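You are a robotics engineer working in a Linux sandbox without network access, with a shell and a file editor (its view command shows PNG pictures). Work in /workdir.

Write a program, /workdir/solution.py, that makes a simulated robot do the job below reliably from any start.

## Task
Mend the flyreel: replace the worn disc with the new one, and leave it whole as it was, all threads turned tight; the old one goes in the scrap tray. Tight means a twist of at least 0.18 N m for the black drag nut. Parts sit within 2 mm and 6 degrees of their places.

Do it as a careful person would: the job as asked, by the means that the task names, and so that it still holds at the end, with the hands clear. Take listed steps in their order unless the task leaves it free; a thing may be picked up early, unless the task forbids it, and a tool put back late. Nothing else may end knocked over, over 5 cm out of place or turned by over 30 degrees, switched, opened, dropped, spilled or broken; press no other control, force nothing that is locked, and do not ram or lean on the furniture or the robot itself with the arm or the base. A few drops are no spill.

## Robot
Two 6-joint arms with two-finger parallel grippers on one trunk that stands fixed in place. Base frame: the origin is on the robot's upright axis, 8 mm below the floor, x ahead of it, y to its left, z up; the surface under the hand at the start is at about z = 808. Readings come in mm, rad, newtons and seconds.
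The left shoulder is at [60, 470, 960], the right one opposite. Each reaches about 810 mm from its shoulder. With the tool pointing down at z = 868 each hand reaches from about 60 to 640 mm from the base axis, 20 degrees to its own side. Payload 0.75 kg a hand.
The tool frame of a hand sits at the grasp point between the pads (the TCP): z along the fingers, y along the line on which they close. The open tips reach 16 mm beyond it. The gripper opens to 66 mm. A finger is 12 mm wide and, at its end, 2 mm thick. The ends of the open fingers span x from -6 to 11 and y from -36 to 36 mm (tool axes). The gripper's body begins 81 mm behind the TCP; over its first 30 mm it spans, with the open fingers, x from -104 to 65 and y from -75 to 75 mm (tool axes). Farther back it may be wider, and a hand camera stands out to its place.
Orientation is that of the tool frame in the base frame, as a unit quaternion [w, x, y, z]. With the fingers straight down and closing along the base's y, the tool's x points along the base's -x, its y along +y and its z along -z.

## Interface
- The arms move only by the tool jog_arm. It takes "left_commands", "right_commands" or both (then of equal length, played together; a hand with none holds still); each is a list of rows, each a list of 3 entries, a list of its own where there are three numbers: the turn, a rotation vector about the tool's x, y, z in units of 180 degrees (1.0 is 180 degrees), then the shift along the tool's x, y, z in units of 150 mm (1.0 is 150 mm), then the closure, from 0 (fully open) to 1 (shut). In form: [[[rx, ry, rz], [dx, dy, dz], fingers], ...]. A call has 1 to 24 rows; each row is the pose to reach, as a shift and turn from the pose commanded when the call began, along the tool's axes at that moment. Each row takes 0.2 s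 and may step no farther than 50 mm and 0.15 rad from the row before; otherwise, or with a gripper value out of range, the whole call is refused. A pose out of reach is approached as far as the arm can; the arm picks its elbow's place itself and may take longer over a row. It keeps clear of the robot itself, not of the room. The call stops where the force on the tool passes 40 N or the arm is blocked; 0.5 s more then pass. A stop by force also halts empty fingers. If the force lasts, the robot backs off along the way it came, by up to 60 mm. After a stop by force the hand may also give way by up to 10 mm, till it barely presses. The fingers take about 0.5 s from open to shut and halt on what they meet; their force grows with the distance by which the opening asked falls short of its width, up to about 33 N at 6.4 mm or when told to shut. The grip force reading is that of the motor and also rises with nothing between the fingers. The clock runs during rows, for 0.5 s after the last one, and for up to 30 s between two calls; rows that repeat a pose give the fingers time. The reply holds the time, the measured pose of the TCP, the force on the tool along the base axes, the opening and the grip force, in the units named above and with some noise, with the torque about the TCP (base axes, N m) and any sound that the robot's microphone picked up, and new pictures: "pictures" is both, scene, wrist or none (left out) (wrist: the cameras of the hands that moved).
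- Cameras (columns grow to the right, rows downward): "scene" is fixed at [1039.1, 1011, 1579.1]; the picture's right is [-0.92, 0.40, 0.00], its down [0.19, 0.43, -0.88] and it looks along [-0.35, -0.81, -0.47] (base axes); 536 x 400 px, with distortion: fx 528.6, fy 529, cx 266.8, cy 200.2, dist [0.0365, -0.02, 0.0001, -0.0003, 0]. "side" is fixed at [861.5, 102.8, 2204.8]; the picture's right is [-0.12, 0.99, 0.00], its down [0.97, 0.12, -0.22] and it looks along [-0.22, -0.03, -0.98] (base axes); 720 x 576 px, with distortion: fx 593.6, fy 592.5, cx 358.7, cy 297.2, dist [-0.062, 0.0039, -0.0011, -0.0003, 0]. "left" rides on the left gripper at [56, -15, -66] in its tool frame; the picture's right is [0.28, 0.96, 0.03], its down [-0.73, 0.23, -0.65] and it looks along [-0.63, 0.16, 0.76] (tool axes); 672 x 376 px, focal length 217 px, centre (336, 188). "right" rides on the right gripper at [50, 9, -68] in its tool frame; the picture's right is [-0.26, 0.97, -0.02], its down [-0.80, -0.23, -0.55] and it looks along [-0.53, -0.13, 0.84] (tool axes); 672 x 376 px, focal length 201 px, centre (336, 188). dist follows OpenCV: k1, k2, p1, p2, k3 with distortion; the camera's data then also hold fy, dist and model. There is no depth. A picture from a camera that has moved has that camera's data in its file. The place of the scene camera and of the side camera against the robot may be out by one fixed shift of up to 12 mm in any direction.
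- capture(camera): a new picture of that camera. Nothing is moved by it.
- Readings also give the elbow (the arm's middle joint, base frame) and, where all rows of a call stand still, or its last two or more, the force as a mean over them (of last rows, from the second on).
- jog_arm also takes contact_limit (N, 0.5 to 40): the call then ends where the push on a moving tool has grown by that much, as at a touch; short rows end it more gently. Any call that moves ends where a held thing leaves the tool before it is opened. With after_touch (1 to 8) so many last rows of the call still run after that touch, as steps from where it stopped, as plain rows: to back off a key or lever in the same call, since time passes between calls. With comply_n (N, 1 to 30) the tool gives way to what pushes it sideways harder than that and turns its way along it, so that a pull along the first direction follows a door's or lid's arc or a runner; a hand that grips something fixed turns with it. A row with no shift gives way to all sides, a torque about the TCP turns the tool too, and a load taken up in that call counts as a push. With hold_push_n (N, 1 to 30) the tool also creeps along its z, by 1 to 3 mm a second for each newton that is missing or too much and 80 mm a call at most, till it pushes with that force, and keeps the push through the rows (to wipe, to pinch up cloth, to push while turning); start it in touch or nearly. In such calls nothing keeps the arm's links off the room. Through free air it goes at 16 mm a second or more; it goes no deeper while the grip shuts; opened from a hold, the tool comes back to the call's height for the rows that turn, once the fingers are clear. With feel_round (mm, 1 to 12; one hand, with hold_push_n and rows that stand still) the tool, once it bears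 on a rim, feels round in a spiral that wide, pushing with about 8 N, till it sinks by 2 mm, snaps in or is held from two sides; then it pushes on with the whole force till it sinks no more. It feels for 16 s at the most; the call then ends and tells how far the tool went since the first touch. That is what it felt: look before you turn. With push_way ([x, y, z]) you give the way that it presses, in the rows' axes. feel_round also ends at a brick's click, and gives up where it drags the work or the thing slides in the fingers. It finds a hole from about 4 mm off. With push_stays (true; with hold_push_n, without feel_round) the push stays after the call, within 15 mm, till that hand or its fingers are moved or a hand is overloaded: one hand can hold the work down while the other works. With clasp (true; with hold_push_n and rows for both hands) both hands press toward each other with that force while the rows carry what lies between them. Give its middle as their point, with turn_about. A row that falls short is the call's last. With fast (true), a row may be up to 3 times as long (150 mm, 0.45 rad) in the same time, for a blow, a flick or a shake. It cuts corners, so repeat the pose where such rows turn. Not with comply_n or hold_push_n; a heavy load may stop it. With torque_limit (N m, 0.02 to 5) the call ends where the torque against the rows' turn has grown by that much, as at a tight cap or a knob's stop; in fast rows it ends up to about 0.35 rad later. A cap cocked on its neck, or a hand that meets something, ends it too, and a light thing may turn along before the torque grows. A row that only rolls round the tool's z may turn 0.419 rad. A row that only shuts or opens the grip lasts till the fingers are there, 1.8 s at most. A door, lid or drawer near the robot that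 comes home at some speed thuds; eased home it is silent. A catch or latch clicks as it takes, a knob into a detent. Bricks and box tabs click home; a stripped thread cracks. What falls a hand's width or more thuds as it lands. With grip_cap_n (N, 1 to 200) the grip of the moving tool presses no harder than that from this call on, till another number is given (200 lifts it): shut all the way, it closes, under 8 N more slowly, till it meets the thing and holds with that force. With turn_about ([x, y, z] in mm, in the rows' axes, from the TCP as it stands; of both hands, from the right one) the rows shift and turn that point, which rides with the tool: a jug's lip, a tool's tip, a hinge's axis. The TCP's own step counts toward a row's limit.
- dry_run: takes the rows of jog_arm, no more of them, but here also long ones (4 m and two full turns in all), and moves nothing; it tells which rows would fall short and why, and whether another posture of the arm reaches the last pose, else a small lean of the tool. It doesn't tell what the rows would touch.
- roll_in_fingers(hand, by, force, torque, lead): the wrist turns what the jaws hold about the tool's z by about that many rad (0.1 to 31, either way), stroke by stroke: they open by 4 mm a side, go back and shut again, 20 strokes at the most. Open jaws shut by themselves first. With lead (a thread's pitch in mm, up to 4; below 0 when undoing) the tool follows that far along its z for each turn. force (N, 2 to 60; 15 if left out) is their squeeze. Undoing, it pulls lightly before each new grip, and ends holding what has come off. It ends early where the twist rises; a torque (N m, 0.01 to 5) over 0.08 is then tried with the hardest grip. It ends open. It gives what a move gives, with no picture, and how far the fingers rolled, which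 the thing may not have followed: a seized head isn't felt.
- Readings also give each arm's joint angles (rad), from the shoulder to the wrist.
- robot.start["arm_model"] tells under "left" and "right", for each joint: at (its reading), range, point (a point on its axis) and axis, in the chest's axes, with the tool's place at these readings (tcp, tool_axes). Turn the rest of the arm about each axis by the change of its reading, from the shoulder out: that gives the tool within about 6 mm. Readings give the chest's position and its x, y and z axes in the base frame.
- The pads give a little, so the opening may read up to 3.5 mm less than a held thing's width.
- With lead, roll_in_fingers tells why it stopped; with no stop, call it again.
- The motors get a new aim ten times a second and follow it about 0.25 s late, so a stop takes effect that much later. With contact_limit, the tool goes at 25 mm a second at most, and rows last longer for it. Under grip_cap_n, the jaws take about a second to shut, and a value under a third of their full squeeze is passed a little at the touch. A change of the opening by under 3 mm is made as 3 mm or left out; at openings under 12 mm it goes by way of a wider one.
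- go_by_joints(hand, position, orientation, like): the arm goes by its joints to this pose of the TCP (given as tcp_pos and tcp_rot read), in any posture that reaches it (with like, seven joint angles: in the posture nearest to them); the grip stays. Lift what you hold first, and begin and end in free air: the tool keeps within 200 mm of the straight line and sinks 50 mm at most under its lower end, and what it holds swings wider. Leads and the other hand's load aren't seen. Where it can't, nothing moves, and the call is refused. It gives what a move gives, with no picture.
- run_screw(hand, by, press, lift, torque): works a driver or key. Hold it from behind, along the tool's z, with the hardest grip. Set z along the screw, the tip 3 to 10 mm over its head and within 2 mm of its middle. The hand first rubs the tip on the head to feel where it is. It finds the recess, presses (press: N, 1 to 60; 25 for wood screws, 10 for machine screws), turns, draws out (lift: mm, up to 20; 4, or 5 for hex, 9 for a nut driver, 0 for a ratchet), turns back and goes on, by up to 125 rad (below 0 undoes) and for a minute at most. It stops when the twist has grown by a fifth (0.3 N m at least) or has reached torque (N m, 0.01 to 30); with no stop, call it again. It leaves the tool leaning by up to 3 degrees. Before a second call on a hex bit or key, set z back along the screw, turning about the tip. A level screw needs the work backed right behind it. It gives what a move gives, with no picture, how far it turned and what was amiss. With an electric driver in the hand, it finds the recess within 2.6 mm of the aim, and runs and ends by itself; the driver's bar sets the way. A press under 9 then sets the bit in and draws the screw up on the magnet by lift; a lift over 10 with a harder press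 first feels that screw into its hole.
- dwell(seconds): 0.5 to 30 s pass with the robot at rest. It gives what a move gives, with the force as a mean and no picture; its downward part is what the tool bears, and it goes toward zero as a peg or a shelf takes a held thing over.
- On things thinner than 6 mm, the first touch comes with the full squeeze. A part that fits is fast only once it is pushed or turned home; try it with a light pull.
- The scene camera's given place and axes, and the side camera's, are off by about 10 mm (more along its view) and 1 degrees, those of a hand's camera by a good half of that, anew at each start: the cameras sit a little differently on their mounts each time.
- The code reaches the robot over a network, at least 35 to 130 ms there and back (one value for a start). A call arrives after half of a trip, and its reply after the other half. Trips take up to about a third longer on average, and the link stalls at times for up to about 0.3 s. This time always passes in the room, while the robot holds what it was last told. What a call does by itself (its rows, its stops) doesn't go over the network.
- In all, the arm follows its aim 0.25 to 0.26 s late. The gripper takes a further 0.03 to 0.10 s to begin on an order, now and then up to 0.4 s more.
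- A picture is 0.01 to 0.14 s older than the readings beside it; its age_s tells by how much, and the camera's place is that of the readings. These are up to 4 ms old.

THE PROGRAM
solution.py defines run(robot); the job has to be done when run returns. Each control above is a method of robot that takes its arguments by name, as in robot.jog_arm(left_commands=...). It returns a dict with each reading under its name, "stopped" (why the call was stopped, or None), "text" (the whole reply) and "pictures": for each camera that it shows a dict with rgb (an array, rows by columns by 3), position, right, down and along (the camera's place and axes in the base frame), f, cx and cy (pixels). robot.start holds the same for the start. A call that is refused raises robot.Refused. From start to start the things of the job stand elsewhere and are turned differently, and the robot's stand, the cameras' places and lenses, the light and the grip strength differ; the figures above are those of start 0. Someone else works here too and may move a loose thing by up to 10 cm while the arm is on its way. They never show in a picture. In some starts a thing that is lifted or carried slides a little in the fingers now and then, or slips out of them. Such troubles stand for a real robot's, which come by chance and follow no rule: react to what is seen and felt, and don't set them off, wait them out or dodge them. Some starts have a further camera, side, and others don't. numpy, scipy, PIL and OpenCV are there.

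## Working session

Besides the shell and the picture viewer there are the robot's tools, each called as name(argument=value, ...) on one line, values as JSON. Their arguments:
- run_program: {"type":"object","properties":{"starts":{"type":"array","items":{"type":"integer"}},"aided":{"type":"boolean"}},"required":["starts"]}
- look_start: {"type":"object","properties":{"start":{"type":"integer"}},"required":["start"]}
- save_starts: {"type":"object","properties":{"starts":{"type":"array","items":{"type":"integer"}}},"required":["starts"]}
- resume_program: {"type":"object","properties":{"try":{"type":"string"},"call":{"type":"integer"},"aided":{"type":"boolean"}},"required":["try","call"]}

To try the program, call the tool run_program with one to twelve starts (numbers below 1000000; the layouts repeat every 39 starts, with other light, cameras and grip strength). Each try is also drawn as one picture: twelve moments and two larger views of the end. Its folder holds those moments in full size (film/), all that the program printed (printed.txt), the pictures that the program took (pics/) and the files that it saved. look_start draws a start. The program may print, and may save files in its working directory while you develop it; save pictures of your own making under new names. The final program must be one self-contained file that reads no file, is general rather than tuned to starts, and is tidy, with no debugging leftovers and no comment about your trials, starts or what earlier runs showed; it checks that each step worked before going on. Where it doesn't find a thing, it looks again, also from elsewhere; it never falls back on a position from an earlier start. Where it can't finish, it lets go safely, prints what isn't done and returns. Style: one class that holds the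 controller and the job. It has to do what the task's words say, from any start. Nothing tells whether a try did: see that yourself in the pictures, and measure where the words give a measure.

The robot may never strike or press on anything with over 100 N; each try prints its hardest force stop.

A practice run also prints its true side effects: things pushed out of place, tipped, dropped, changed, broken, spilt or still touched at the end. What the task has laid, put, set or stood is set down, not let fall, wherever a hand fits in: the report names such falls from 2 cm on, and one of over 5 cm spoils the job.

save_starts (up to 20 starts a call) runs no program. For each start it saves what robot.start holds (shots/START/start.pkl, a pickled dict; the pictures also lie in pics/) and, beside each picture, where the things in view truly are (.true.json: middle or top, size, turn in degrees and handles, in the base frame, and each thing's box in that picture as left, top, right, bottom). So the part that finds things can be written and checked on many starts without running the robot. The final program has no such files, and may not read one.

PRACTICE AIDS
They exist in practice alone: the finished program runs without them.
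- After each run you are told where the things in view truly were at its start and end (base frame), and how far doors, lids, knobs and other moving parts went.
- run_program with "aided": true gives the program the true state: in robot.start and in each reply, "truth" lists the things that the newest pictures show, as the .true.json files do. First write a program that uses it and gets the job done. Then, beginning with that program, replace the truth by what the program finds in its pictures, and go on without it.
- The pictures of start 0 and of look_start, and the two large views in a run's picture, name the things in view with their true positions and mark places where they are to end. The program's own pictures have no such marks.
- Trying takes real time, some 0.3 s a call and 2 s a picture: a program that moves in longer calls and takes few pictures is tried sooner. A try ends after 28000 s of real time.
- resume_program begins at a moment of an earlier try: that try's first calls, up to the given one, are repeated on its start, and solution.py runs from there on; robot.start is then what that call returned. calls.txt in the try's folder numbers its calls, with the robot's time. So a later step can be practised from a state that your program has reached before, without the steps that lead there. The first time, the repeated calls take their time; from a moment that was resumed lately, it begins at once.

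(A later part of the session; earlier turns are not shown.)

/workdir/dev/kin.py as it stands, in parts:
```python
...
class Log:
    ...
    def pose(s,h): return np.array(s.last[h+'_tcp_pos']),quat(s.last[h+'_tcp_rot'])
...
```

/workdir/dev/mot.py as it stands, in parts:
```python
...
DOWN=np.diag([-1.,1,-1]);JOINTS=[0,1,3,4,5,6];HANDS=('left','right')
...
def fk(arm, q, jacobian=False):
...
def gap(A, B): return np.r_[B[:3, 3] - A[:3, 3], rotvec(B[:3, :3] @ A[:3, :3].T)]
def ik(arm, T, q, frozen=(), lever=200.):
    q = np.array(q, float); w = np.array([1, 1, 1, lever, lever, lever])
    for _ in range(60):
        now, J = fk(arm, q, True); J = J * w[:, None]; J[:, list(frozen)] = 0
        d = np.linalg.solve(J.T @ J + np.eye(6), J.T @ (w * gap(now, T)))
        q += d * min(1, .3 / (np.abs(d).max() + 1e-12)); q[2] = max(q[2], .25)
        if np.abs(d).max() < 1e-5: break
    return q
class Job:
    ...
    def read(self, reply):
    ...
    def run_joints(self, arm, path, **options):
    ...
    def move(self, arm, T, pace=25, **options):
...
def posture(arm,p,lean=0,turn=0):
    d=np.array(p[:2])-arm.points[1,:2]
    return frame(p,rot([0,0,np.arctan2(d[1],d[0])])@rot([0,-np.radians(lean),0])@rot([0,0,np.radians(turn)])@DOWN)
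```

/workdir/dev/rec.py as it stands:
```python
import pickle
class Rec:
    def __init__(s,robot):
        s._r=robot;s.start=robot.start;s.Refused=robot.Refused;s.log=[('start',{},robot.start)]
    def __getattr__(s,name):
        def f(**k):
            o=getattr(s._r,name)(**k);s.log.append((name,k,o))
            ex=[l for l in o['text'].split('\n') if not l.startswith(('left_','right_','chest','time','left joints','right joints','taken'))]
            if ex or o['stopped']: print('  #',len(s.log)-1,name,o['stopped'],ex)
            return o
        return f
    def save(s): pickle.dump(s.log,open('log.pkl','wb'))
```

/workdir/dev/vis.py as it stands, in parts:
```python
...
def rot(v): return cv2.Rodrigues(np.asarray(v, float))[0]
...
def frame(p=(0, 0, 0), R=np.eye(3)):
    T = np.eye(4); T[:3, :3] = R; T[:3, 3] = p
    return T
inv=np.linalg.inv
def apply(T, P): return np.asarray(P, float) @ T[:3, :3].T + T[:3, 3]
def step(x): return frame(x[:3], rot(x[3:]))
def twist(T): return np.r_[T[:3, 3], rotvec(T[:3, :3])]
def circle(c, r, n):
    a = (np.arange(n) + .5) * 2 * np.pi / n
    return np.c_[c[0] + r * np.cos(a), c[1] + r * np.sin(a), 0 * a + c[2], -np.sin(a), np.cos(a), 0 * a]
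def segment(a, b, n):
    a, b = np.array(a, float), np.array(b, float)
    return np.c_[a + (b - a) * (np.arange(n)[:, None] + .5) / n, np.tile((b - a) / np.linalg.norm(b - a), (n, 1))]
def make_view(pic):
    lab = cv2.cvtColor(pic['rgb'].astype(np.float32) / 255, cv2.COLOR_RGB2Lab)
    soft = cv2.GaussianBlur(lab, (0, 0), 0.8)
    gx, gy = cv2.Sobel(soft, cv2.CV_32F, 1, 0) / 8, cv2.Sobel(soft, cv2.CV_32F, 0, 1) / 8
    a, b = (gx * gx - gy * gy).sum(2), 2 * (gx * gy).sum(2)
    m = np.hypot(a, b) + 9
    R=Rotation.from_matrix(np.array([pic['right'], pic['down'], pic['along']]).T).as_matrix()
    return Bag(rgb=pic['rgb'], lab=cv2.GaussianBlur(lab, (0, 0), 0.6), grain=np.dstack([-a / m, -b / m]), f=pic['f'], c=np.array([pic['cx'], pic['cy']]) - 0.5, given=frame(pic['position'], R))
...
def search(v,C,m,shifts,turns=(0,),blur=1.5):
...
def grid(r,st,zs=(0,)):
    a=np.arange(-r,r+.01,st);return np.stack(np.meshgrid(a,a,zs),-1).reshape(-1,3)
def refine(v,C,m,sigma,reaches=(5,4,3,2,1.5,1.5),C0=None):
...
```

run_program(starts=[0], aided=true)

```text
start 0: the program ran to its end; ended at 163 s after 199 calls; force stops 0; side effects: none; picture: runs/009_start0/film.png
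truly, at the start (base frame, mm): new disc middle [408.0, -153.0, 817.0], turned -52.0 degrees; gold fly spool middle [427.0, 38.0, 846.0], turned -2.0 degrees; black drag nut middle [427.0, 38.0, 872.0], turned -47.0 degrees; scrap tray top [395.0, 160.0, 812.0], turned -93.0 degrees; scrap tray middle [395.0, 160.0, 820.0], turned -93.0 degrees; fly reel frame middle [434.0, 38.0, 843.0], turned 178.0 degrees; pliers middle [576.0, 136.0, 816.0], turned -95.0 degrees; sponge middle [611.0, -90.0, 825.0]; reel clicker button middle [693.0, -19.0, 1028.0], slid to -0.0 (shut 0.0, open 12.0); marker pen middle [552.0, -389.0, 818.0], turned -88.0 degrees; driver battery middle [679.0, -337.0, 839.0], turned -97.0 degrees
truly, at the end (base frame, mm): new disc middle [408.0, -153.0, 817.0], turned -52.0 degrees; gold fly spool middle [427.0, 38.0, 846.0], turned -2.0 degrees; black drag nut middle [427.0, 38.0, 872.0], turned -47.0 degrees; scrap tray top [395.0, 160.0, 812.0], turned -93.0 degrees; fly reel frame middle [434.0, 38.0, 843.0], turned 178.0 degrees; scrap tray middle [395.0, 160.0, 820.0], turned -93.0 degrees; pliers middle [576.0, 136.0, 816.0], turned -95.0 degrees; sponge middle [611.0, -90.0, 825.0]; reel clicker button middle [693.0, -19.0, 1028.0], slid to -0.0 (shut 0.0, open 12.0); star reel clamp middle [785.0, 68.0, 916.0], turned to 0.0 degrees (shut 0.0, open 90.0); reel spool middle [790.0, -23.0, 985.0], turned to 0.0 degrees (shut 0.0, open 360.0); big game fishing reel middle [807.0, -23.0, 985.0], turned -92.0 degrees; wing reel clamp middle [779.0, -107.0, 908.0], turned to 0.0 degrees (shut 0.0, open 90.0); marker pen middle [552.0, -389.0, 818.0], turned -88.0 degrees; power switch middle [590.0, -508.0, 899.0], turned to -0.0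 degrees (shut 0.0, open 48.0); brass hose clip middle [832.0, 127.0, 825.0], turned -55.0 degrees
truly, parts that move: reel clicker button slides from 0 (shut) to 12 (open) mm: -0 at the start, -0 to -0 on the way, -0 at the end; power switch turns from 0 (shut) to 48 (open) degrees: -0 at the start, -0 to -0 on the way, -0 at the end; star reel clamp turns from 0 (shut) to 90 (open) degrees: 0 at the start, 0 to 0 on the way, 0 at the end; reel spool turns from 0 (shut) to 360 (open) degrees: 0 at the start, 0 to 0 on the way, 0 at the end; wing reel clamp turns from 0 (shut) to 90 (open) degrees: 0 at the start, 0 to 0 on the way, 0 at the end
```

```bash
cd /workdir; cat runs/009*/out.txt | cut -c1-250
```

```text
rz
   4 0 0 0 0 0 0 0 0 0 0 0 0 0 0 0 0 0 0 0 0 0 0 0 0 0 0 0 0 0 0 0 0 0 0 0 0 0 0 0 0 0 0 0 0 0
   5 0 0 0 0 0 0 0 0 0 0 0 0 0 0 0 0 0 0 0 0 0 0 0 0 0 0 0 0 0 0 0 0 0 0 0 0 0 0 0 0 0 0 0 0 0
   6 0 0 0 -3 -3 -3 -3 -5 -5 -12 -12 -12 -19 -19 -19 -19 -26 -26 -26 -26 -30 -30 -30 -30 -35 -35 -37 -44 -44 -44 -44 -51 -51 -51 -51 -51 -56 -56 -56 -56 -58 -61 -61 -66 -66
x
   x 0.0 0.0 0.0 0.0 -0.1 -0.1 -0.2 -0.2 -0.2 -0.2 -0.2 -0.2 -0.2 1.5 1.7 1.7 1.7 1.7 1.7 2.1 2.1 2.1 2.8 2.8 2.8 3.8 3.7 4.2 4.3 4.3 4.3 4.3 4.8 4.8 5.3 5.3 6.5 6.5 6.5 6.5 6.5 6.5 6.5 6.5 6.5
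   y 0.0 0.0 0.0 0.0 0.0 0.0 0.1 0.1 0.1 0.1 0.1 0.1 0.1 0.3 0.3 0.3 0.4 0.4 0.4 0.1 0.1 0.1 -0.5 -0.5 -0.5 0.3 0.3 -0.2 -0.2 -0.2 -0.2 -0.2 -0.7 -0.7 -1.1 -1.1 -0.5 -0.5 -0.5 -0.5 -0.5 -0.5 -0.5 -0.5 -0.5
   1 0 0 0 0 0 0 0 0 0 0 0 0 0 -3 -4 -4 -4 -4 -4 -4 -4 -4 -4 -4 -4 -7 -7 -7 -7 -7 -7 -7 -8 -8 -8 -8 -11 -11 -11 -11 -11 -11 -11 -11 -11
   3 0 0 0 0 0 0 0 0 0 0 0 -1 -1 -5 -5 -5 -5 -5 -5 -7 -7 -7 -11 -11 -11 -11 -11 -14 -14 -14 -14 -14 -20 -20 -22 -23 -24 -24 -24 -23 -23 -24 -24 -24 -24
   5 0 0 0 0 0 0 2 2 2 2 2 2 2 2 2 2 2 2 2 3 3 3 3 3 3 3 3 3 4 4 4 4 7 7 7 7 7 7 7 7 7 7 7 7 7
rz
   2 2 2 2 2 2 6 8 8 8 8 9 10 10 10 10 10 10 10 10 10 11 11 11 11 11 11 11 11 10 10 10 10 10 10 10 10 10 11 11 11 11 11 11 11 11
   3 -4 -4 -8 -8 -8 -16 -21 -21 -21 -20 -21 -23 -23 -23 -23 -23 -23 -23 -23 -23 -23 -23 -23 -23 -23 -23 -23 -23 -23 -23 -23 -23 -23 -23 -23 -23 -23 -23 -23 -23 -23 -23 -23 -23 -23
   4 0 0 0 0 0 0 0 0 0 0 0 0 0 0 0 0 0 0 0 0 0 0 0 0 0 0 0 0 0 0 0 0 0 0 0 0 0 0 0 0 0 0 0 0 0
   5 3 3 8 8 8 11 16 16 16 14 15 16 16 16 16 16 18 18 18 15 11 11 11 11 11 11 11 11 11 11 11 11 11 11 11 11 11 12 12 12 12 12 12 12 13
   6 0 0 0 0 0 0 -6 -6 -6 -6 -6 -11 -11 -11 -11 -11 -13 -13 -13 -27 -27 -27 -27 -27 -32 -32 -32 -37 -37 -37 -42 -42 -42 -42 -47 -47 -47 -53 -53 -53 -56 -60 -60 -60 -65
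rz alt
   2 0 0 0 0 0 0 0 0 0 0 0 0 0 0 0 0
   3 0 -1 0 0 0 0 -1 0 -2 0 -2 -1 -1 -1 -1 0
   4 4 4 4 4 2 2 2 4 2 2 5 4 4 2 5 4
   5 0 -4 2 4 0 -3 -1 2 2 2 2 -2 -2 -2 -2 -7
   6 -40 -5 -38 -5 -35 -4 -35 -5 -35 -5 -38 -4 -35 -7 -39 -7
ry
   2 0 0 0 0 0 0 0 0 0 0 0 0 0 0 0 0 0 0 0 0 0 0 0 0 0 2 2 1 1 1 1 1 1 1 1 1 1 1 1 4 4 4 4 4 4
   3 3 3 4 3 3 3 3 3 2 2 2 2 2 2 2 1 1 1 2 0 -1 -1 -1 -1 -1 -4 -4 -4 -4 -4 -4 -4 -3 -3 -3 -3 -3 -3 -3 -9 -9 -10 -10 -10 -10
   4 0 2 2 2 2 2 2 2 2 2 2 2 2 2 2 2 2 2 2 -4 -4 -4 -4 -4 -4 -2 -2 -2 -2 -2 -2 -2 -2 -2 -2 -2 -2 -2 -2 -4 -4 -4 -4 -4 -4
   5 -2 11 11 11 15 17 17 17 23 23 23 27 28 28 28 31 31 31 31 39 42 42 42 41 41 52 53 52 53 53 53 53 52 63 63 63 63 63 63 78 78 79 79 80 80
   6 0 0 0 0 0 0 0 0 0 0 0 0 0 0 0 0 0 0 0 0 7 7 7 7 7 7 7 7 7 7 7 7 7 7 7 7 7 7 7 7 7 7 7 7 7
```

```bash
cd /workdir; cat > dev/job1.py <<'E'
from mot import *
import mot
from scipy.optimize import least_squares
TIP=15.5
def model(curves, solids=(), scale=1.):
    E=np.vstack(curves);E[:,:3]*=scale
    return Bag(edges=E,solids=scale*np.array(solids,float))
def spool_model(s,nut=True):
    l=[circle([0,0,0],45.3,90)]
    for k in range(12):
        a=np.radians(30*k)
        if k%6: l.append(circle([37.6*np.cos(a),37.6*np.sin(a),0],3.55,9))
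        a+=np.radians(15); l.append(circle([25.67*np.cos(a),25.67*np.sin(a),0],4.5,9))
    return model(l,[[0,0,15.5,0,10],[37.6,0,6,0,18]]+[[0,0,13.3,0,29]]*nut,s)
def finger_model(width=66):
    l=[]
    for s in (-1,1):
        y=s*width/2;A,B,C=np.array([[7.9,y,15],[-1.4,y,15],[7.9,y+s*2.6,15]])
        l+=[segment(A,B,12),segment(B,B+[-9.6,s*2.45,-30],24),segment(C,C+[5.7,s*9.6,-25],24)]
    return model(l)
def whiten(info,floor):
    return np.linalg.cholesky(inv(inv(info+1e-6*np.eye(6))+np.diag(np.square(floor)))).T
class Job(mot.Job):
    def __init__(self,robot):
        super().__init__(robot);self.scale=1.02;self.sights=[]
        for h,a in self.arms.items():
            a.fingers=None
            if h in robot.start.get('pictures',{}): a.mount0=a.mount=inv(a.pose)@make_view(robot.start['pictures'][h]).given
    def settle(self, arm, T, tol=.8, tol_z=2., tol_turn=.025, tries=10):
        for i in range(tries):
            d = gap(arm.pose, T)
            if np.hypot(*d[:2]) < tol and abs(d[2]) < tol_z and np.linalg.norm(d[3:]) < tol_turn: break
            for frozen in ((0,1,2),(1,2),(1,),()):
                q = ik(arm, T, arm.q + arm.offset, frozen, 40); e=gap(fk(arm, q), T)
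                if np.hypot(*e[:2]) < tol*.5 and abs(e[2]) < tol_z*.8 and np.linalg.norm(e[3:]) < tol_turn*.8: break
            self.run_joints(arm, [arm.q+.75*(q - arm.offset-arm.q)])
        print('settle',i,gap(arm.pose,T)*[1,1,1,57,57,57])
    def measure_play(self,arm):
        super().measure_play(arm);arm.play[[0,3,4,5]]=.002
    def look(self,arm):
        v=make_view(self.robot.capture(camera=arm.name)['pictures'][arm.name]);v.arm=arm;v.q=arm.q;v.tool=arm.pose;v.pose=arm.pose@arm.mount
        return v
    def adjust(self):
        arms=list(self.arms.values())
        sg=np.r_[[.01,.008,.012,.03,.03,.06,4,4,7,.007,.007,.007]*2,30,30,15,.2,.03]
        def un(x):
            x=x*sg
            for k,a in enumerate(arms): a.offset=x[12*k:12*k+6];a.mount=a.mount0@step(x[12*k+6:12*k+12])
            self.reel=self.reel0@step(np.r_[x[24:27],0,0,x[27]]);self.scale=1.02+x[28]
        def res(x):
            un(x);o=[x]
            for s in self.sights:
                C=s.C.copy();C[:3,3]*=self.scale
                o.append(s.L@twist(inv(fk(s.arm,s.q+s.arm.offset)@s.arm.mount@C)@self.reel))
            for a in arms:
                if a.fingers: o.append(a.fingers.L@twist(inv(a.mount@a.fingers.C)))
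            return np.concatenate(o)
        r=least_squares(res,getattr(self,'x',np.zeros(29)),max_nfev=6);self.x=r.x;un(r.x);self.read(self.reply)
        return r
    def calibrate(self,arm):
        views=[]
        for k,(turn,lean,up,side) in enumerate([(0,20,100,0),(60,15,75,-25),(100,25,80,0),(0,30,70,30),(-50,10,70,10),(-100,20,80,0)]):
            c=self.reel[:3,3];T=posture(arm,c,lean,turn)
            T[:3,3]=c-T[:3,:3]@[8,side,up]
            for _ in range(30):
                w=apply(T,[0,0,-200])-arm.points[1]
                if np.linalg.norm(w)<585: break
                T[:2,3]-=5*w[:2]/np.linalg.norm(w[:2])
            self.move(arm,T)
            if k==0: self.measure_play(arm)
            self.read(self.robot.dwell(seconds=.5))
            v=self.look(arm);views.append(v.rgb);m=spool_model(self.scale)
            _,C=search(v,inv(v.pose)@self.reel,m,grid(30,2,range(-15,16,5)),np.radians([-5,0,5]))
            f=refine(v,C,m,[20,20,20,.1,.1,.1],(4,3,3,2,2,1.5,1.5))
            print('view',f.share,twist(inv(self.reel)@v.pose@f.C)*[1,1,1,57,57,57])
            if f.share>.6:
                f.C[:3,3]/=self.scale;self.sights.append(Bag(arm=arm,q=v.q,C=f.C,L=whiten(f.info,[.3,.3,.3,.003,.003,.003])));self.adjust()
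        im=np.median(views,0).max(2);v=make_view(dict(self.robot.start['pictures'][arm.name],rgb=np.dstack([im]*3)));m=finger_model()
        _,C=search(v,inv(arm.mount),m,grid(4,.7,range(-6,7,2)))
        f=refine(v,C,m,[3,3,3,.007,.007,.007],(3,2,2,1.5));f.L=whiten(f.info,[.3,.3,.5,.005,.005,.005]);arm.fingers=f
        print('fingers',f.share,twist(arm.mount@f.C)*[1,1,1,57,57,57])
        r=self.adjust();print('cost',r.cost,'reel',self.reel[:3,3],'scale %.3f'%self.scale,arm.offset*57.3)
    def grip(self,arm,width,**k):
        arm.grip=float(np.clip(1-width/66,0,1))
        r=self.read(self.robot.jog_arm(**{arm.name+'_commands':[[[0,0,0],[0,0,0],arm.grip]]*2},**k))
        self.show(arm,'grip');return r
    def show(self,arm,tag):
        r=self.reply
        print(tag,'tcp',arm.pose[:3,3],'z',arm.pose[:2,2]*57.3,'w',arm.width,r[arm.name+'_grasp_force'],'F',r[arm.name+'_ft_force'],r[arm.name+'_ft_torque'][2],'q6 %.2f'%arm.q[5],'t',r['time'])
    def truth(self,*names):
        r=self.robot.capture(camera='side')
        for t in r.get('truth',[]):
            if any(n in t['name'] for n in names) and 'size' in t and 'centre' in t: print('    TRUE',t['name'],t['centre'],t['yaw'],t['tilt'],t['foot_top_z'])
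E
cat > solution.py <<'E'
import sys,pickle; sys.path.insert(0,'/workdir/dev')
from job1 import *
from rec import Rec
np.set_printoptions(suppress=True,linewidth=250,precision=1)
def run(robot):
    sys.stdout=open('out.txt','w',buffering=1)
    robot=Rec(robot)
    try: main(robot)
    finally: robot.save()
def main(robot):
    j=Job(robot);a=j.arms['left']
    th={t['name']:t for t in robot.start['truth']};t=th['gold fly spool']
    j.reel=j.reel0=frame(t['centre'][:2]+[845],rot([0,0,np.radians(t['yaw'])]))
    j.move(j.arms['right'],frame([250,-300,1050],DOWN))
    j.calibrate(a)
    c=j.reel[:3,3]
    a.grip=1-42/66
    j.move(a,posture(a,c+[0,0,58],5));j.settle(a,posture(a,c+[0,0,56],3),tol=2,tol_z=4)
    T=posture(a,c+[0,0,30]);j.move(a,T,pace=8);j.settle(a,T);j.look(a)
    j.grip(a,0,grip_cap_n=15);j.look(a)
    for i in range(3):
        r=j.read(robot.roll_in_fingers(hand='left',by=-20,lead=-1,force=25));j.show(a,'roll');j.look(a);j.truth('nut','gold')
        if a.width<28: break
    st={k:v for k,v in j.__dict__.items() if k!='robot'};pickle.dump(st,open('state.pkl','wb'))
E
```

```text
(no output)
```

run_program(starts=[0], aided=true)

```text
start 0: the program ran to its end; ended at 83 s after 34 calls; force stops 0; side effects: fly nut is still touched; picture: runs/010_start0/film.png
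truly, at the start (base frame, mm): new disc middle [408.0, -153.0, 817.0], turned -52.0 degrees; gold fly spool middle [427.0, 38.0, 846.0], turned -2.0 degrees; black drag nut middle [427.0, 38.0, 872.0], turned -47.0 degrees; scrap tray top [395.0, 160.0, 812.0], turned -93.0 degrees; scrap tray middle [395.0, 160.0, 820.0], turned -93.0 degrees; fly reel frame middle [434.0, 38.0, 843.0], turned 178.0 degrees; pliers middle [576.0, 136.0, 816.0], turned -95.0 degrees; sponge middle [611.0, -90.0, 825.0]; reel clicker button middle [693.0, -19.0, 1028.0], slid to -0.0 (shut 0.0, open 12.0); marker pen middle [552.0, -389.0, 818.0], turned -88.0 degrees; driver battery middle [679.0, -337.0, 839.0], turned -97.0 degrees
truly, at the end (base frame, mm): new disc middle [408.0, -153.0, 817.0], turned -52.0 degrees; gold fly spool middle [426.0, 38.0, 846.0], turned -1.0 degrees; black drag nut middle [426.0, 38.0, 872.0], turned 103.0 degrees; scrap tray top [395.0, 160.0, 812.0], turned -93.0 degrees; fly reel frame middle [433.0, 38.0, 843.0], turned 179.0 degrees; scrap tray middle [395.0, 160.0, 820.0], turned -93.0 degrees; pliers middle [576.0, 136.0, 816.0], turned -95.0 degrees; sponge middle [611.0, -90.0, 825.0]; reel clicker button middle [693.0, -19.0, 1028.0], slid to -0.0 (shut 0.0, open 12.0); star reel clamp middle [785.0, 68.0, 916.0], turned to 0.0 degrees (shut 0.0, open 90.0); wing reel clamp middle [779.0, -107.0, 908.0], turned to 0.0 degrees (shut 0.0, open 90.0); reel spool middle [790.0, -23.0, 985.0], turned to 0.0 degrees (shut 0.0, open 360.0); big game fishing reel middle [807.0, -23.0, 985.0], turned -92.0 degrees; marker pen middle [552.0, -389.0, 818.0], turned -88.0 degrees; brass hose clip middle [832.0, 127.0, 825.0], turned -55.0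 degrees; power switch middle [590.0, -508.0, 899.0], turned to -0.0 degrees (shut 0.0, open 48.0)
truly, parts that move: reel clicker button slides from 0 (shut) to 12 (open) mm: -0 at the start, -0 to -0 on the way, -0 at the end; power switch turns from 0 (shut) to 48 (open) degrees: -0 at the start, -0 to -0 on the way, -0 at the end; star reel clamp turns from 0 (shut) to 90 (open) degrees: 0 at the start, 0 to 0 on the way, 0 at the end; reel spool turns from 0 (shut) to 360 (open) degrees: 0 at the start, 0 to 0 on the way, 0 at the end; wing reel clamp turns from 0 (shut) to 90 (open) degrees: 0 at the start, 0 to 0 on the way, 0 at the end
```

```bash
cd /workdir; cat runs/010*/out.txt | cut -c1-400
```

```text
[[ 5. 27. 10.  0.  7. 10.]
 [ 5. 30. 23.  9.  9.  2.]
 [ 8. 33. 23.  6.  7.  3.]
 [ 7. 29. 18.  8.  3.  2.]]
view 0.9590163934426229 [-0.9  3.8 -2.4  0.2  1.4  4.4]
view 0.9482758620689655 [ 1.9 -2.4  0.9  0.5  0.   0. ]
view 0.9437751004016064 [-1.4 -0.9  0.2 -0.5  0.6 -0.4]
view 0.91701244813278 [ 1.2 -0.5  0.5 -0.1 -0.1 -0.1]
view 0.9367588932806324 [-0.2 -0.1 -0.1 -0.3  0.2 -0.1]
view 0.9490196078431372 [ 0.1 -0.1 -0.   0.   0.   0. ]
fingers 1.0 [ 0.1 -0.1  1.7 -0.   0.1 -0.4]
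cost 4.919359440781731 reel [429.4  37.1 849.8] scale 0.996 [ 0.   0.2 -0.   0.4 -1.2 -4.6]
settle 1 [-0.5 -0.  -1.4  0.7  0.3 -0.4]
settle 2 [-0.2 -0.2  0.8 -0.4 -0.5  0.2]
grip tcp [429.5  37.2 879. ] z [-0.5  0.4] w 25.6 16.2 F [10.7, -10.7, 4.9] -0.01 q6 0.08 t 43.9
  # 32 roll_in_fingers the arm has no room for the strokes ['fingers rolled: -2.67', 'strokes: 5', 'stopped: the arm has no room for the strokes']
roll tcp [428.2  38.2 885. ] z [-1.3  0.7] w 25.2 21.8 F [4.0, -4.7, 1.5] -0.02 q6 3.06 t 82.7
    TRUE gold fly spool [426.0, 38.0, 846.0] -1.0 0 [823.0, 869.0]
    TRUE black drag nut [426.0, 38.0, 872.0] 103.0 0 [863.0, 881.0]
```

```bash
cd /workdir; ls; ls dev runs; cat solution.py; cat dev/vis.py
```

```text
dev
pics
runs
shots
solution.py
start0
v
dev:
__pycache__
a.py
b.py
c.py
common.py
geo.py
h.py
job1.py
kin.py
mot.py
rec.py
t.pkl
t2.pkl
vis.py

runs:
003_start0
004_start0
005_start0
005_start14
005_start4
006_start0
007_start0
008_start0
009_start0
010_start0
import sys,pickle; sys.path.insert(0,'/workdir/dev')
from job1 import *
from rec import Rec
np.set_printoptions(suppress=True,linewidth=250,precision=1)
def run(robot):
    sys.stdout=open('out.txt','w',buffering=1)
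    robot=Rec(robot)
    try: main(robot)
    finally: robot.save()
def main(robot):
    j=Job(robot);a=j.arms['left']
    th={t['name']:t for t in robot.start['truth']};t=th['gold fly spool']
    j.reel=j.reel0=frame(t['centre'][:2]+[845],rot([0,0,np.radians(t['yaw'])]))
    j.move(j.arms['right'],frame([250,-300,1050],DOWN))
    j.calibrate(a)
    c=j.reel[:3,3]
    a.grip=1-42/66
    j.move(a,posture(a,c+[0,0,58],5));j.settle(a,posture(a,c+[0,0,56],3),tol=2,tol_z=4)
    T=posture(a,c+[0,0,30]);j.move(a,T,pace=8);j.settle(a,T);j.look(a)
    j.grip(a,0,grip_cap_n=15);j.look(a)
    for i in range(3):
        r=j.read(robot.roll_in_fingers(hand='left',by=-20,lead=-1,force=25));j.show(a,'roll');j.look(a);j.truth('nut','gold')
        if a.width<28: break
    st={k:v for k,v in j.__dict__.items() if k!='robot'};pickle.dump(st,open('state.pkl','wb'))
import numpy as np, cv2
from types import SimpleNamespace as Bag
from scipy.spatial.transform import Rotation
def rot(v): return cv2.Rodrigues(np.asarray(v, float))[0]
def rotvec(R): return Rotation.from_matrix(R).as_rotvec()
def frame(p=(0, 0, 0), R=np.eye(3)):
    T = np.eye(4); T[:3, :3] = R; T[:3, 3] = p
    return T
inv=np.linalg.inv
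def apply(T, P): return np.asarray(P, float) @ T[:3, :3].T + T[:3, 3]
def step(x): return frame(x[:3], rot(x[3:]))
def twist(T): return np.r_[T[:3, 3], rotvec(T[:3, :3])]
def circle(c, r, n):
    a = (np.arange(n) + .5) * 2 * np.pi / n
    return np.c_[c[0] + r * np.cos(a), c[1] + r * np.sin(a), 0 * a + c[2], -np.sin(a), np.cos(a), 0 * a]
def segment(a, b, n):
    a, b = np.array(a, float), np.array(b, float)
    return np.c_[a + (b - a) * (np.arange(n)[:, None] + .5) / n, np.tile((b - a) / np.linalg.norm(b - a), (n, 1))]
def make_view(pic):
    lab = cv2.cvtColor(pic['rgb'].astype(np.float32) / 255, cv2.COLOR_RGB2Lab)
    soft = cv2.GaussianBlur(lab, (0, 0), 0.8)
    gx, gy = cv2.Sobel(soft, cv2.CV_32F, 1, 0) / 8, cv2.Sobel(soft, cv2.CV_32F, 0, 1) / 8
    a, b = (gx * gx - gy * gy).sum(2), 2 * (gx * gy).sum(2)
    m = np.hypot(a, b) + 9
    R=Rotation.from_matrix(np.array([pic['right'], pic['down'], pic['along']]).T).as_matrix()
    return Bag(rgb=pic['rgb'], lab=cv2.GaussianBlur(lab, (0, 0), 0.6), grain=np.dstack([-a / m, -b / m]), f=pic['f'], c=np.array([pic['cx'], pic['cy']]) - 0.5, given=frame(pic['position'], R))
def pixels(v, Y): return v.c + v.f * Y[..., :2] / np.maximum(Y[..., 2:], 1)
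def sample(img, u):
    u = u.astype(np.float32)
    return cv2.remap(img, u[..., 0], u[..., 1], cv2.INTER_LINEAR)
def hidden(eye, P, solids):
    out = np.zeros(len(P), bool)
    d = P - eye
    dz = np.where(np.abs(d[:, 2]) < 1e-6, 1e-6, d[:, 2])
    for x, y, r, z0, z1 in solids:
        t = np.sort(np.clip(np.array([(z0 + .05 - eye[2]) / dz, (z1 - .05 - eye[2]) / dz]), 0, 1), 0)
        o = eye[:2] - [x, y]
        k = np.clip(-(d[:, :2] @ o) / ((d[:, :2] ** 2).sum(1) + 1e-9), t[0], t[1])
        out |= (t[1] > t[0]) & (np.linalg.norm(o + k[:, None] * d[:, :2], axis=1) < r - .02)
    return out
def visible(v,C,m,margin=4):
    E=m.edges[~hidden(inv(C)[:3,3],m.edges[:,:3],m.solids)]
    u=pixels(v,apply(C,E[:,:3]))
    return E[(u>margin).all(1)&(u<np.array(v.rgb.shape[1::-1])-1-margin).all(1)]
def outline(v,C,E):
    Y=apply(C,E[:,:3]);u=pixels(v,Y);t=pixels(v,Y+.1*E[:,3:]@C[:3,:3].T)-u
    t/=np.linalg.norm(t,axis=1)[:,None]+1e-9
    return Y,u,t
def search(v,C,m,shifts,turns=(0,),blur=1.5):
    M=cv2.GaussianBlur(v.grain,(0,0),blur);out=[]
    for a in turns:
        Q=frame(R=rot([0,0,a]));E=visible(v,C@Q,m,-30)
        E=E[::max(1,len(E)//150)]
        Y,u,t=outline(v,C@Q,E)
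        S=sample(M,pixels(v,(Y[None]+(shifts@C[:3,:3].T)[:,None]).astype(np.float32)))
        s=(S[...,0]@(t[:,0]**2-t[:,1]**2)+S[...,1]@(2*t[:,0]*t[:,1]))/len(E);k=s.argmax()
        out.append((s[k],C@frame(shifts[k])@Q))
    return max(out,key=lambda o:o[0])
def grid(r,st,zs=(0,)):
    a=np.arange(-r,r+.01,st);return np.stack(np.meshgrid(a,a,zs),-1).reshape(-1,3)
def refine(v,C,m,sigma,reaches=(5,4,3,2,1.5,1.5),C0=None):
    C0=C if C0 is None else C0;prior=np.diag(1/np.square(sigma))
    for w in reaches:
        E=visible(v,C,m);Y,u,t=outline(v,C,E);n=np.c_[t[:,1],-t[:,0]]
        o=np.arange(-w-1,w+1.01,.25);S=sample(v.lab,u[:,None]+n[:,None]*o[:,None])
        G=np.linalg.norm(S[:,8:]-S[:,:-8],axis=2);o=o[4:-4]
        peak=np.zeros(G.shape,bool);peak[:,1:-1]=(G[:,1:-1]>=G[:,2:])&(G[:,1:-1]>G[:,:-2])
        k=(G*peak*np.exp(-.5*(o/w)**2)).argmax(1);i=np.arange(len(k))
        e=o[k];g=sample(v.grain,(u+n*e[:,None])[None])[0]
        ok=peak[i,k]&(G[i,k]>6)&(g[:,0]*(t[:,0]**2-t[:,1]**2)+g[:,1]*2*t[:,0]*t[:,1]>.7*np.linalg.norm(g,axis=1))
        d=v.f/Y[:,2:]*np.c_[n,-(n*Y[:,:2]).sum(1)/Y[:,2]]@C[:3,:3]
        J=np.c_[d,np.cross(E[:,:3],d)];x=np.zeros(6);back=twist(inv(C)@C0)
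        for s in (w,w/2,w/3,w/4):
            r=e-J@x;W=ok/(1+(r/s)**2)**2/max(s,.5)**2
            H=J.T@(W[:,None]*J);x=np.linalg.solve(H+prior,J.T@(W*e)+prior@back)
        C=C@step(x)
    good=ok&(np.abs(e-J@x)<.7)
    return Bag(C=C,info=H,share=good.mean(),count=good.sum())
def drawv(v,C,m,r=120,z=2,c=None):
    from common import crop
    u=pixels(v,apply(C,visible(v,C,m)[:,:3]))
    if c is None:c=u.mean(0)
    im=crop(v.rgb,c,r,z)
    for a in (u-c+r)*z: cv2.circle(im,(int(round(a[0])),int(round(a[1]))),1,(0,0,255),-1)
    return im
```

```bash
cd /workdir; cat dev/mot.py; cat dev/job1.py; cat dev/rec.py dev/common.py
```

```text
from vis import *
DOWN=np.diag([-1.,1,-1]);JOINTS=[0,1,3,4,5,6];HANDS=('left','right')
def quat(q): return Rotation.from_quat(list(q[1:]) + [q[0]]).as_matrix()
def fk(arm, q, jacobian=False):
    T = np.eye(4); axes, points = [], []
    for axis, point, angle in zip(arm.axes, arm.points, q - arm.at):
        axes.append(T[:3, :3] @ axis); points.append(apply(T, point))
        R = rot(axis * angle)
        T = T @ frame(point - R @ point, R)
    T = T @ arm.home
    if not jacobian: return T
    return T, np.vstack([np.cross(axes, T[:3, 3] - np.array(points)).T, np.array(axes).T])
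def gap(A, B): return np.r_[B[:3, 3] - A[:3, 3], rotvec(B[:3, :3] @ A[:3, :3].T)]
def ik(arm, T, q, frozen=(), lever=200.):
    q = np.array(q, float); w = np.array([1, 1, 1, lever, lever, lever])
    for _ in range(60):
        now, J = fk(arm, q, True); J = J * w[:, None]; J[:, list(frozen)] = 0
        d = np.linalg.solve(J.T @ J + np.eye(6), J.T @ (w * gap(now, T)))
        q += d * min(1, .3 / (np.abs(d).max() + 1e-12)); q[2] = max(q[2], .25)
        if np.abs(d).max() < 1e-5: break
    return q
class Job:
    def __init__(self, robot):
        self.robot = robot; self.arms = {};self.hist=[]
        chest = np.array(robot.start['chest position'])
        for h in HANDS:
            m = robot.start['arm_model'][h]; axes = np.array(m['axis'])[JOINTS]
            self.arms[h] = Bag(name=h, at=np.array(m['at'])[JOINTS], points=np.array(m['point'])[JOINTS] + chest, axes=axes / np.linalg.norm(axes, axis=1)[:, None],
                home=frame(np.array(m['tcp']) + chest, Rotation.from_matrix(np.array(m['tool_axes']).T).as_matrix()),
                offset=np.zeros(6), play=np.array([2,10,5,3,2,3]) * 1e-3, lag=np.zeros(6), grip=0.)
        self.read(robot.start)
    def read(self, reply):
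        self.reply = reply
        for h, arm in self.arms.items():
            q = np.array(reply[h + '_joint angles'])[JOINTS]; T, J = fk(arm, q, True)
            w = 1 / np.array([.08, .08, .08, .001, .001, .001]); J = J * w[:, None]
            e = w * gap(T, frame(reply[h + '_tcp_pos'], quat(reply[h + '_tcp_rot'])))
            arm.q = q + np.linalg.solve(J.T @ J + np.eye(6) / 5e-4 ** 2, J.T @ e)
            arm.pose = fk(arm, arm.q + arm.offset); arm.width = reply[h + '_width']
        return reply
    def run_joints(self, arm, path, **options):
        before = last = arm.q; lag = arm.lag; base = inv(fk(arm, before + lag)); rows = []
        for q in path:
            lag = np.where(np.abs(q - last) > 3e-4, np.sign(q - last) * arm.play, lag); last = q
            x = twist(base @ fk(arm, q + lag))
            rows.append([list(x[3:] / np.pi), list(x[:3] / 150), arm.grip])
        reply = self.read(self.robot.jog_arm(**{arm.name + '_commands': rows}, **options))
        moved = (arm.q - before) * np.sign(lag) > .0015
        arm.lag = np.where(moved, np.sign(lag) * arm.play, np.clip(last + lag - arm.q, -arm.play, arm.play))
        return reply
    def move(self, arm, T, pace=25, **options):
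        d = gap(arm.pose, T); n = int(np.ceil(max(np.linalg.norm(d[:3]) / pace, np.linalg.norm(d[3:]) / .1, 1)))
        q = arm.q + arm.offset; path = []
        for k in np.arange(1, n + 1) / n:
            q = ik(arm, frame(arm.pose[:3, 3] + k * d[:3], rot(k * d[3:]) @ arm.pose[:3, :3]), q); path.append(q - arm.offset)
        for k in range(0, n, 24):
            reply = self.run_joints(arm, path[k:k + 24], **options)
            if reply['stopped']: break
        return reply
    def settle(self, arm, T, tol=.5, tol_z=2., tol_turn=.02, tries=8):
        for _ in range(tries):
            d = gap(arm.pose, T)
            print(' %.1f/%.1f'%(np.hypot(*d[:2]),d[2]),end='')
            if np.hypot(*d[:2]) < tol and abs(d[2]) < tol_z and np.linalg.norm(d[3:]) < tol_turn: return True
            for frozen in ((0,1,2),(1,2),(1,),()):
                q = ik(arm, T, arm.q + arm.offset, frozen, 40); e=gap(fk(arm, q), T)
                if np.hypot(*e[:2]) < tol*.5 and abs(e[2]) < tol_z*.7 and np.linalg.norm(e[3:]) < tol_turn*.8: break
            q0=arm.q;lag0=arm.lag
            self.run_joints(arm, [q - arm.offset])
            self.hist.append((lag0,q-arm.offset-q0,arm.q-q0))
        return False
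    def measure_play(self, arm):
        arm.play = np.zeros(6); arm.lag = np.zeros(6); lost = []
        swing = np.array([.025, -.055, .05, .04, -.04, .04])
        for sign in (1, -1, 1, -1):
            goal = arm.q + sign * swing
            self.run_joints(arm, [arm.q + sign * swing * k for k in (.4,.7,.9,1)])
            lost.append((goal - arm.q) * np.sign(sign * swing))
        print(np.round(np.array(lost)*1000))
        arm.play = np.maximum(np.median(lost[1:], 0), 0) * .4
def posture(arm,p,lean=0,turn=0):
    d=np.array(p[:2])-arm.points[1,:2]
    return frame(p,rot([0,0,np.arctan2(d[1],d[0])])@rot([0,-np.radians(lean),0])@rot([0,0,np.radians(turn)])@DOWN)
from mot import *
import mot
from scipy.optimize import least_squares
TIP=15.5
def model(curves, solids=(), scale=1.):
    E=np.vstack(curves);E[:,:3]*=scale
    return Bag(edges=E,solids=scale*np.array(solids,float))
def spool_model(s,nut=True):
    l=[circle([0,0,0],45.3,90)]
    for k in range(12):
        a=np.radians(30*k)
        if k%6: l.append(circle([37.6*np.cos(a),37.6*np.sin(a),0],3.55,9))
        a+=np.radians(15); l.append(circle([25.67*np.cos(a),25.67*np.sin(a),0],4.5,9))
    return model(l,[[0,0,15.5,0,10],[37.6,0,6,0,18]]+[[0,0,13.3,0,29]]*nut,s)
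def finger_model(width=66):
    l=[]
    for s in (-1,1):
        y=s*width/2;A,B,C=np.array([[7.9,y,15],[-1.4,y,15],[7.9,y+s*2.6,15]])
        l+=[segment(A,B,12),segment(B,B+[-9.6,s*2.45,-30],24),segment(C,C+[5.7,s*9.6,-25],24)]
    return model(l)
def whiten(info,floor):
    return np.linalg.cholesky(inv(inv(info+1e-6*np.eye(6))+np.diag(np.square(floor)))).T
class Job(mot.Job):
    def __init__(self,robot):
        super().__init__(robot);self.scale=1.02;self.sights=[]
        for h,a in self.arms.items():
            a.fingers=None
            if h in robot.start.get('pictures',{}): a.mount0=a.mount=inv(a.pose)@make_view(robot.start['pictures'][h]).given
    def settle(self, arm, T, tol=.8, tol_z=2., tol_turn=.025, tries=10):
        for i in range(tries):
            d = gap(arm.pose, T)
            if np.hypot(*d[:2]) < tol and abs(d[2]) < tol_z and np.linalg.norm(d[3:]) < tol_turn: break
            for frozen in ((0,1,2),(1,2),(1,),()):
                q = ik(arm, T, arm.q + arm.offset, frozen, 40); e=gap(fk(arm, q), T)
                if np.hypot(*e[:2]) < tol*.5 and abs(e[2]) < tol_z*.8 and np.linalg.norm(e[3:]) < tol_turn*.8: break
            self.run_joints(arm, [arm.q+.75*(q - arm.offset-arm.q)])
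        print('settle',i,gap(arm.pose,T)*[1,1,1,57,57,57])
    def measure_play(self,arm):
        super().measure_play(arm);arm.play[[0,3,4,5]]=.002
    def look(self,arm):
        v=make_view(self.robot.capture(camera=arm.name)['pictures'][arm.name]);v.arm=arm;v.q=arm.q;v.tool=arm.pose;v.pose=arm.pose@arm.mount
        return v
    def adjust(self):
        arms=list(self.arms.values())
        sg=np.r_[[.01,.008,.012,.03,.03,.06,4,4,7,.007,.007,.007]*2,30,30,15,.2,.03]
        def un(x):
            x=x*sg
            for k,a in enumerate(arms): a.offset=x[12*k:12*k+6];a.mount=a.mount0@step(x[12*k+6:12*k+12])
            self.reel=self.reel0@step(np.r_[x[24:27],0,0,x[27]]);self.scale=1.02+x[28]
        def res(x):
            un(x);o=[x]
            for s in self.sights:
                C=s.C.copy();C[:3,3]*=self.scale
                o.append(s.L@twist(inv(fk(s.arm,s.q+s.arm.offset)@s.arm.mount@C)@self.reel))
            for a in arms:
                if a.fingers: o.append(a.fingers.L@twist(inv(a.mount@a.fingers.C)))
            return np.concatenate(o)
        r=least_squares(res,getattr(self,'x',np.zeros(29)),max_nfev=6);self.x=r.x;un(r.x);self.read(self.reply)
        return r
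    def calibrate(self,arm):
        views=[]
        for k,(turn,lean,up,side) in enumerate([(0,20,100,0),(60,15,75,-25),(100,25,80,0),(0,30,70,30),(-50,10,70,10),(-100,20,80,0)]):
            c=self.reel[:3,3];T=posture(arm,c,lean,turn)
            T[:3,3]=c-T[:3,:3]@[8,side,up]
            for _ in range(30):
                w=apply(T,[0,0,-200])-arm.points[1]
                if np.linalg.norm(w)<585: break
                T[:2,3]-=5*w[:2]/np.linalg.norm(w[:2])
            self.move(arm,T)
            if k==0: self.measure_play(arm)
            self.read(self.robot.dwell(seconds=.5))
            v=self.look(arm);views.append(v.rgb);m=spool_model(self.scale)
            _,C=search(v,inv(v.pose)@self.reel,m,grid(30,2,range(-15,16,5)),np.radians([-5,0,5]))
            f=refine(v,C,m,[20,20,20,.1,.1,.1],(4,3,3,2,2,1.5,1.5))
            print('view',f.share,twist(inv(self.reel)@v.pose@f.C)*[1,1,1,57,57,57])
            if f.share>.6:
                f.C[:3,3]/=self.scale;self.sights.append(Bag(arm=arm,q=v.q,C=f.C,L=whiten(f.info,[.3,.3,.3,.003,.003,.003])));self.adjust()
        im=np.median(views,0).max(2);v=make_view(dict(self.robot.start['pictures'][arm.name],rgb=np.dstack([im]*3)));m=finger_model()
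        _,C=search(v,inv(arm.mount),m,grid(4,.7,range(-6,7,2)))
        f=refine(v,C,m,[3,3,3,.007,.007,.007],(3,2,2,1.5));f.L=whiten(f.info,[.3,.3,.5,.005,.005,.005]);arm.fingers=f
        print('fingers',f.share,twist(arm.mount@f.C)*[1,1,1,57,57,57])
        r=self.adjust();print('cost',r.cost,'reel',self.reel[:3,3],'scale %.3f'%self.scale,arm.offset*57.3)
    def grip(self,arm,width,**k):
        arm.grip=float(np.clip(1-width/66,0,1))
        r=self.read(self.robot.jog_arm(**{arm.name+'_commands':[[[0,0,0],[0,0,0],arm.grip]]*2},**k))
        self.show(arm,'grip');return r
    def show(self,arm,tag):
        r=self.reply
        print(tag,'tcp',arm.pose[:3,3],'z',arm.pose[:2,2]*57.3,'w',arm.width,r[arm.name+'_grasp_force'],'F',r[arm.name+'_ft_force'],r[arm.name+'_ft_torque'][2],'q6 %.2f'%arm.q[5],'t',r['time'])
    def truth(self,*names):
        r=self.robot.capture(camera='side')
        for t in r.get('truth',[]):
            if any(n in t['name'] for n in names) and 'size' in t and 'centre' in t: print('    TRUE',t['name'],t['centre'],t['yaw'],t['tilt'],t['foot_top_z'])
import pickle
class Rec:
    def __init__(s,robot):
        s._r=robot;s.start=robot.start;s.Refused=robot.Refused;s.log=[('start',{},robot.start)]
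    def __getattr__(s,name):
        def f(**k):
            o=getattr(s._r,name)(**k);s.log.append((name,k,o))
            ex=[l for l in o['text'].split('\n') if not l.startswith(('left_','right_','chest','time','left joints','right joints','taken'))]
            if ex or o['stopped']: print('  #',len(s.log)-1,name,o['stopped'],ex)
            return o
        return f
    def save(s): pickle.dump(s.log,open('log.pkl','wb'))
import pickle,json,glob,os,numpy as np,cv2
def load(s):
    d=pickle.load(open(f'/workdir/shots/{s}/start.pkl','rb'))
    th={}
    for f in glob.glob(f'/workdir/shots/{s}/pics/*.true.json'):
        for t in json.load(open(f))['things']:
            if 'centre' in t: th[t['name']]=t
    return d,th
def proj(p,X):
    X=np.atleast_2d(np.array(X,float))-p['position']
    x=X@p['right']/(X@p['along']);y=X@p['down']/(X@p['along'])
    if 'dist' in p and p['dist'] is not None:
        k=p['dist'];r2=x*x+y*y;g=1+k[0]*r2+k[1]*r2*r2+k[4]*r2**3
        x,y=x*g+2*k[2]*x*y+k[3]*(r2+2*x*x),y*g+k[2]*(r2+2*y*y)+2*k[3]*x*y
    return np.stack([p['cx']+p['f']*x,p['cy']+p.get('fy',p['f'])*y],1)
def sheet(ims,cols,name):
    h=max(i.shape[0] for i in ims);w=max(i.shape[1] for i in ims)
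    rows=(len(ims)+cols-1)//cols
    S=np.zeros((rows*h,cols*w,3),np.uint8)
    for k,i in enumerate(ims):
        if i.ndim==2: i=np.dstack([i]*3)
        S[(k//cols)*h:(k//cols)*h+i.shape[0],(k%cols)*w:(k%cols)*w+i.shape[1]]=i
    cv2.imwrite(name,S[:,:,::-1])
def crop(im,c,r,z):
    M=np.array([[z,0,z*(r-c[0])],[0,z,z*(r-c[1])]],float)
    return cv2.warpAffine(im,M,(int(2*r*z),int(2*r*z)),flags=cv2.INTER_CUBIC)
```

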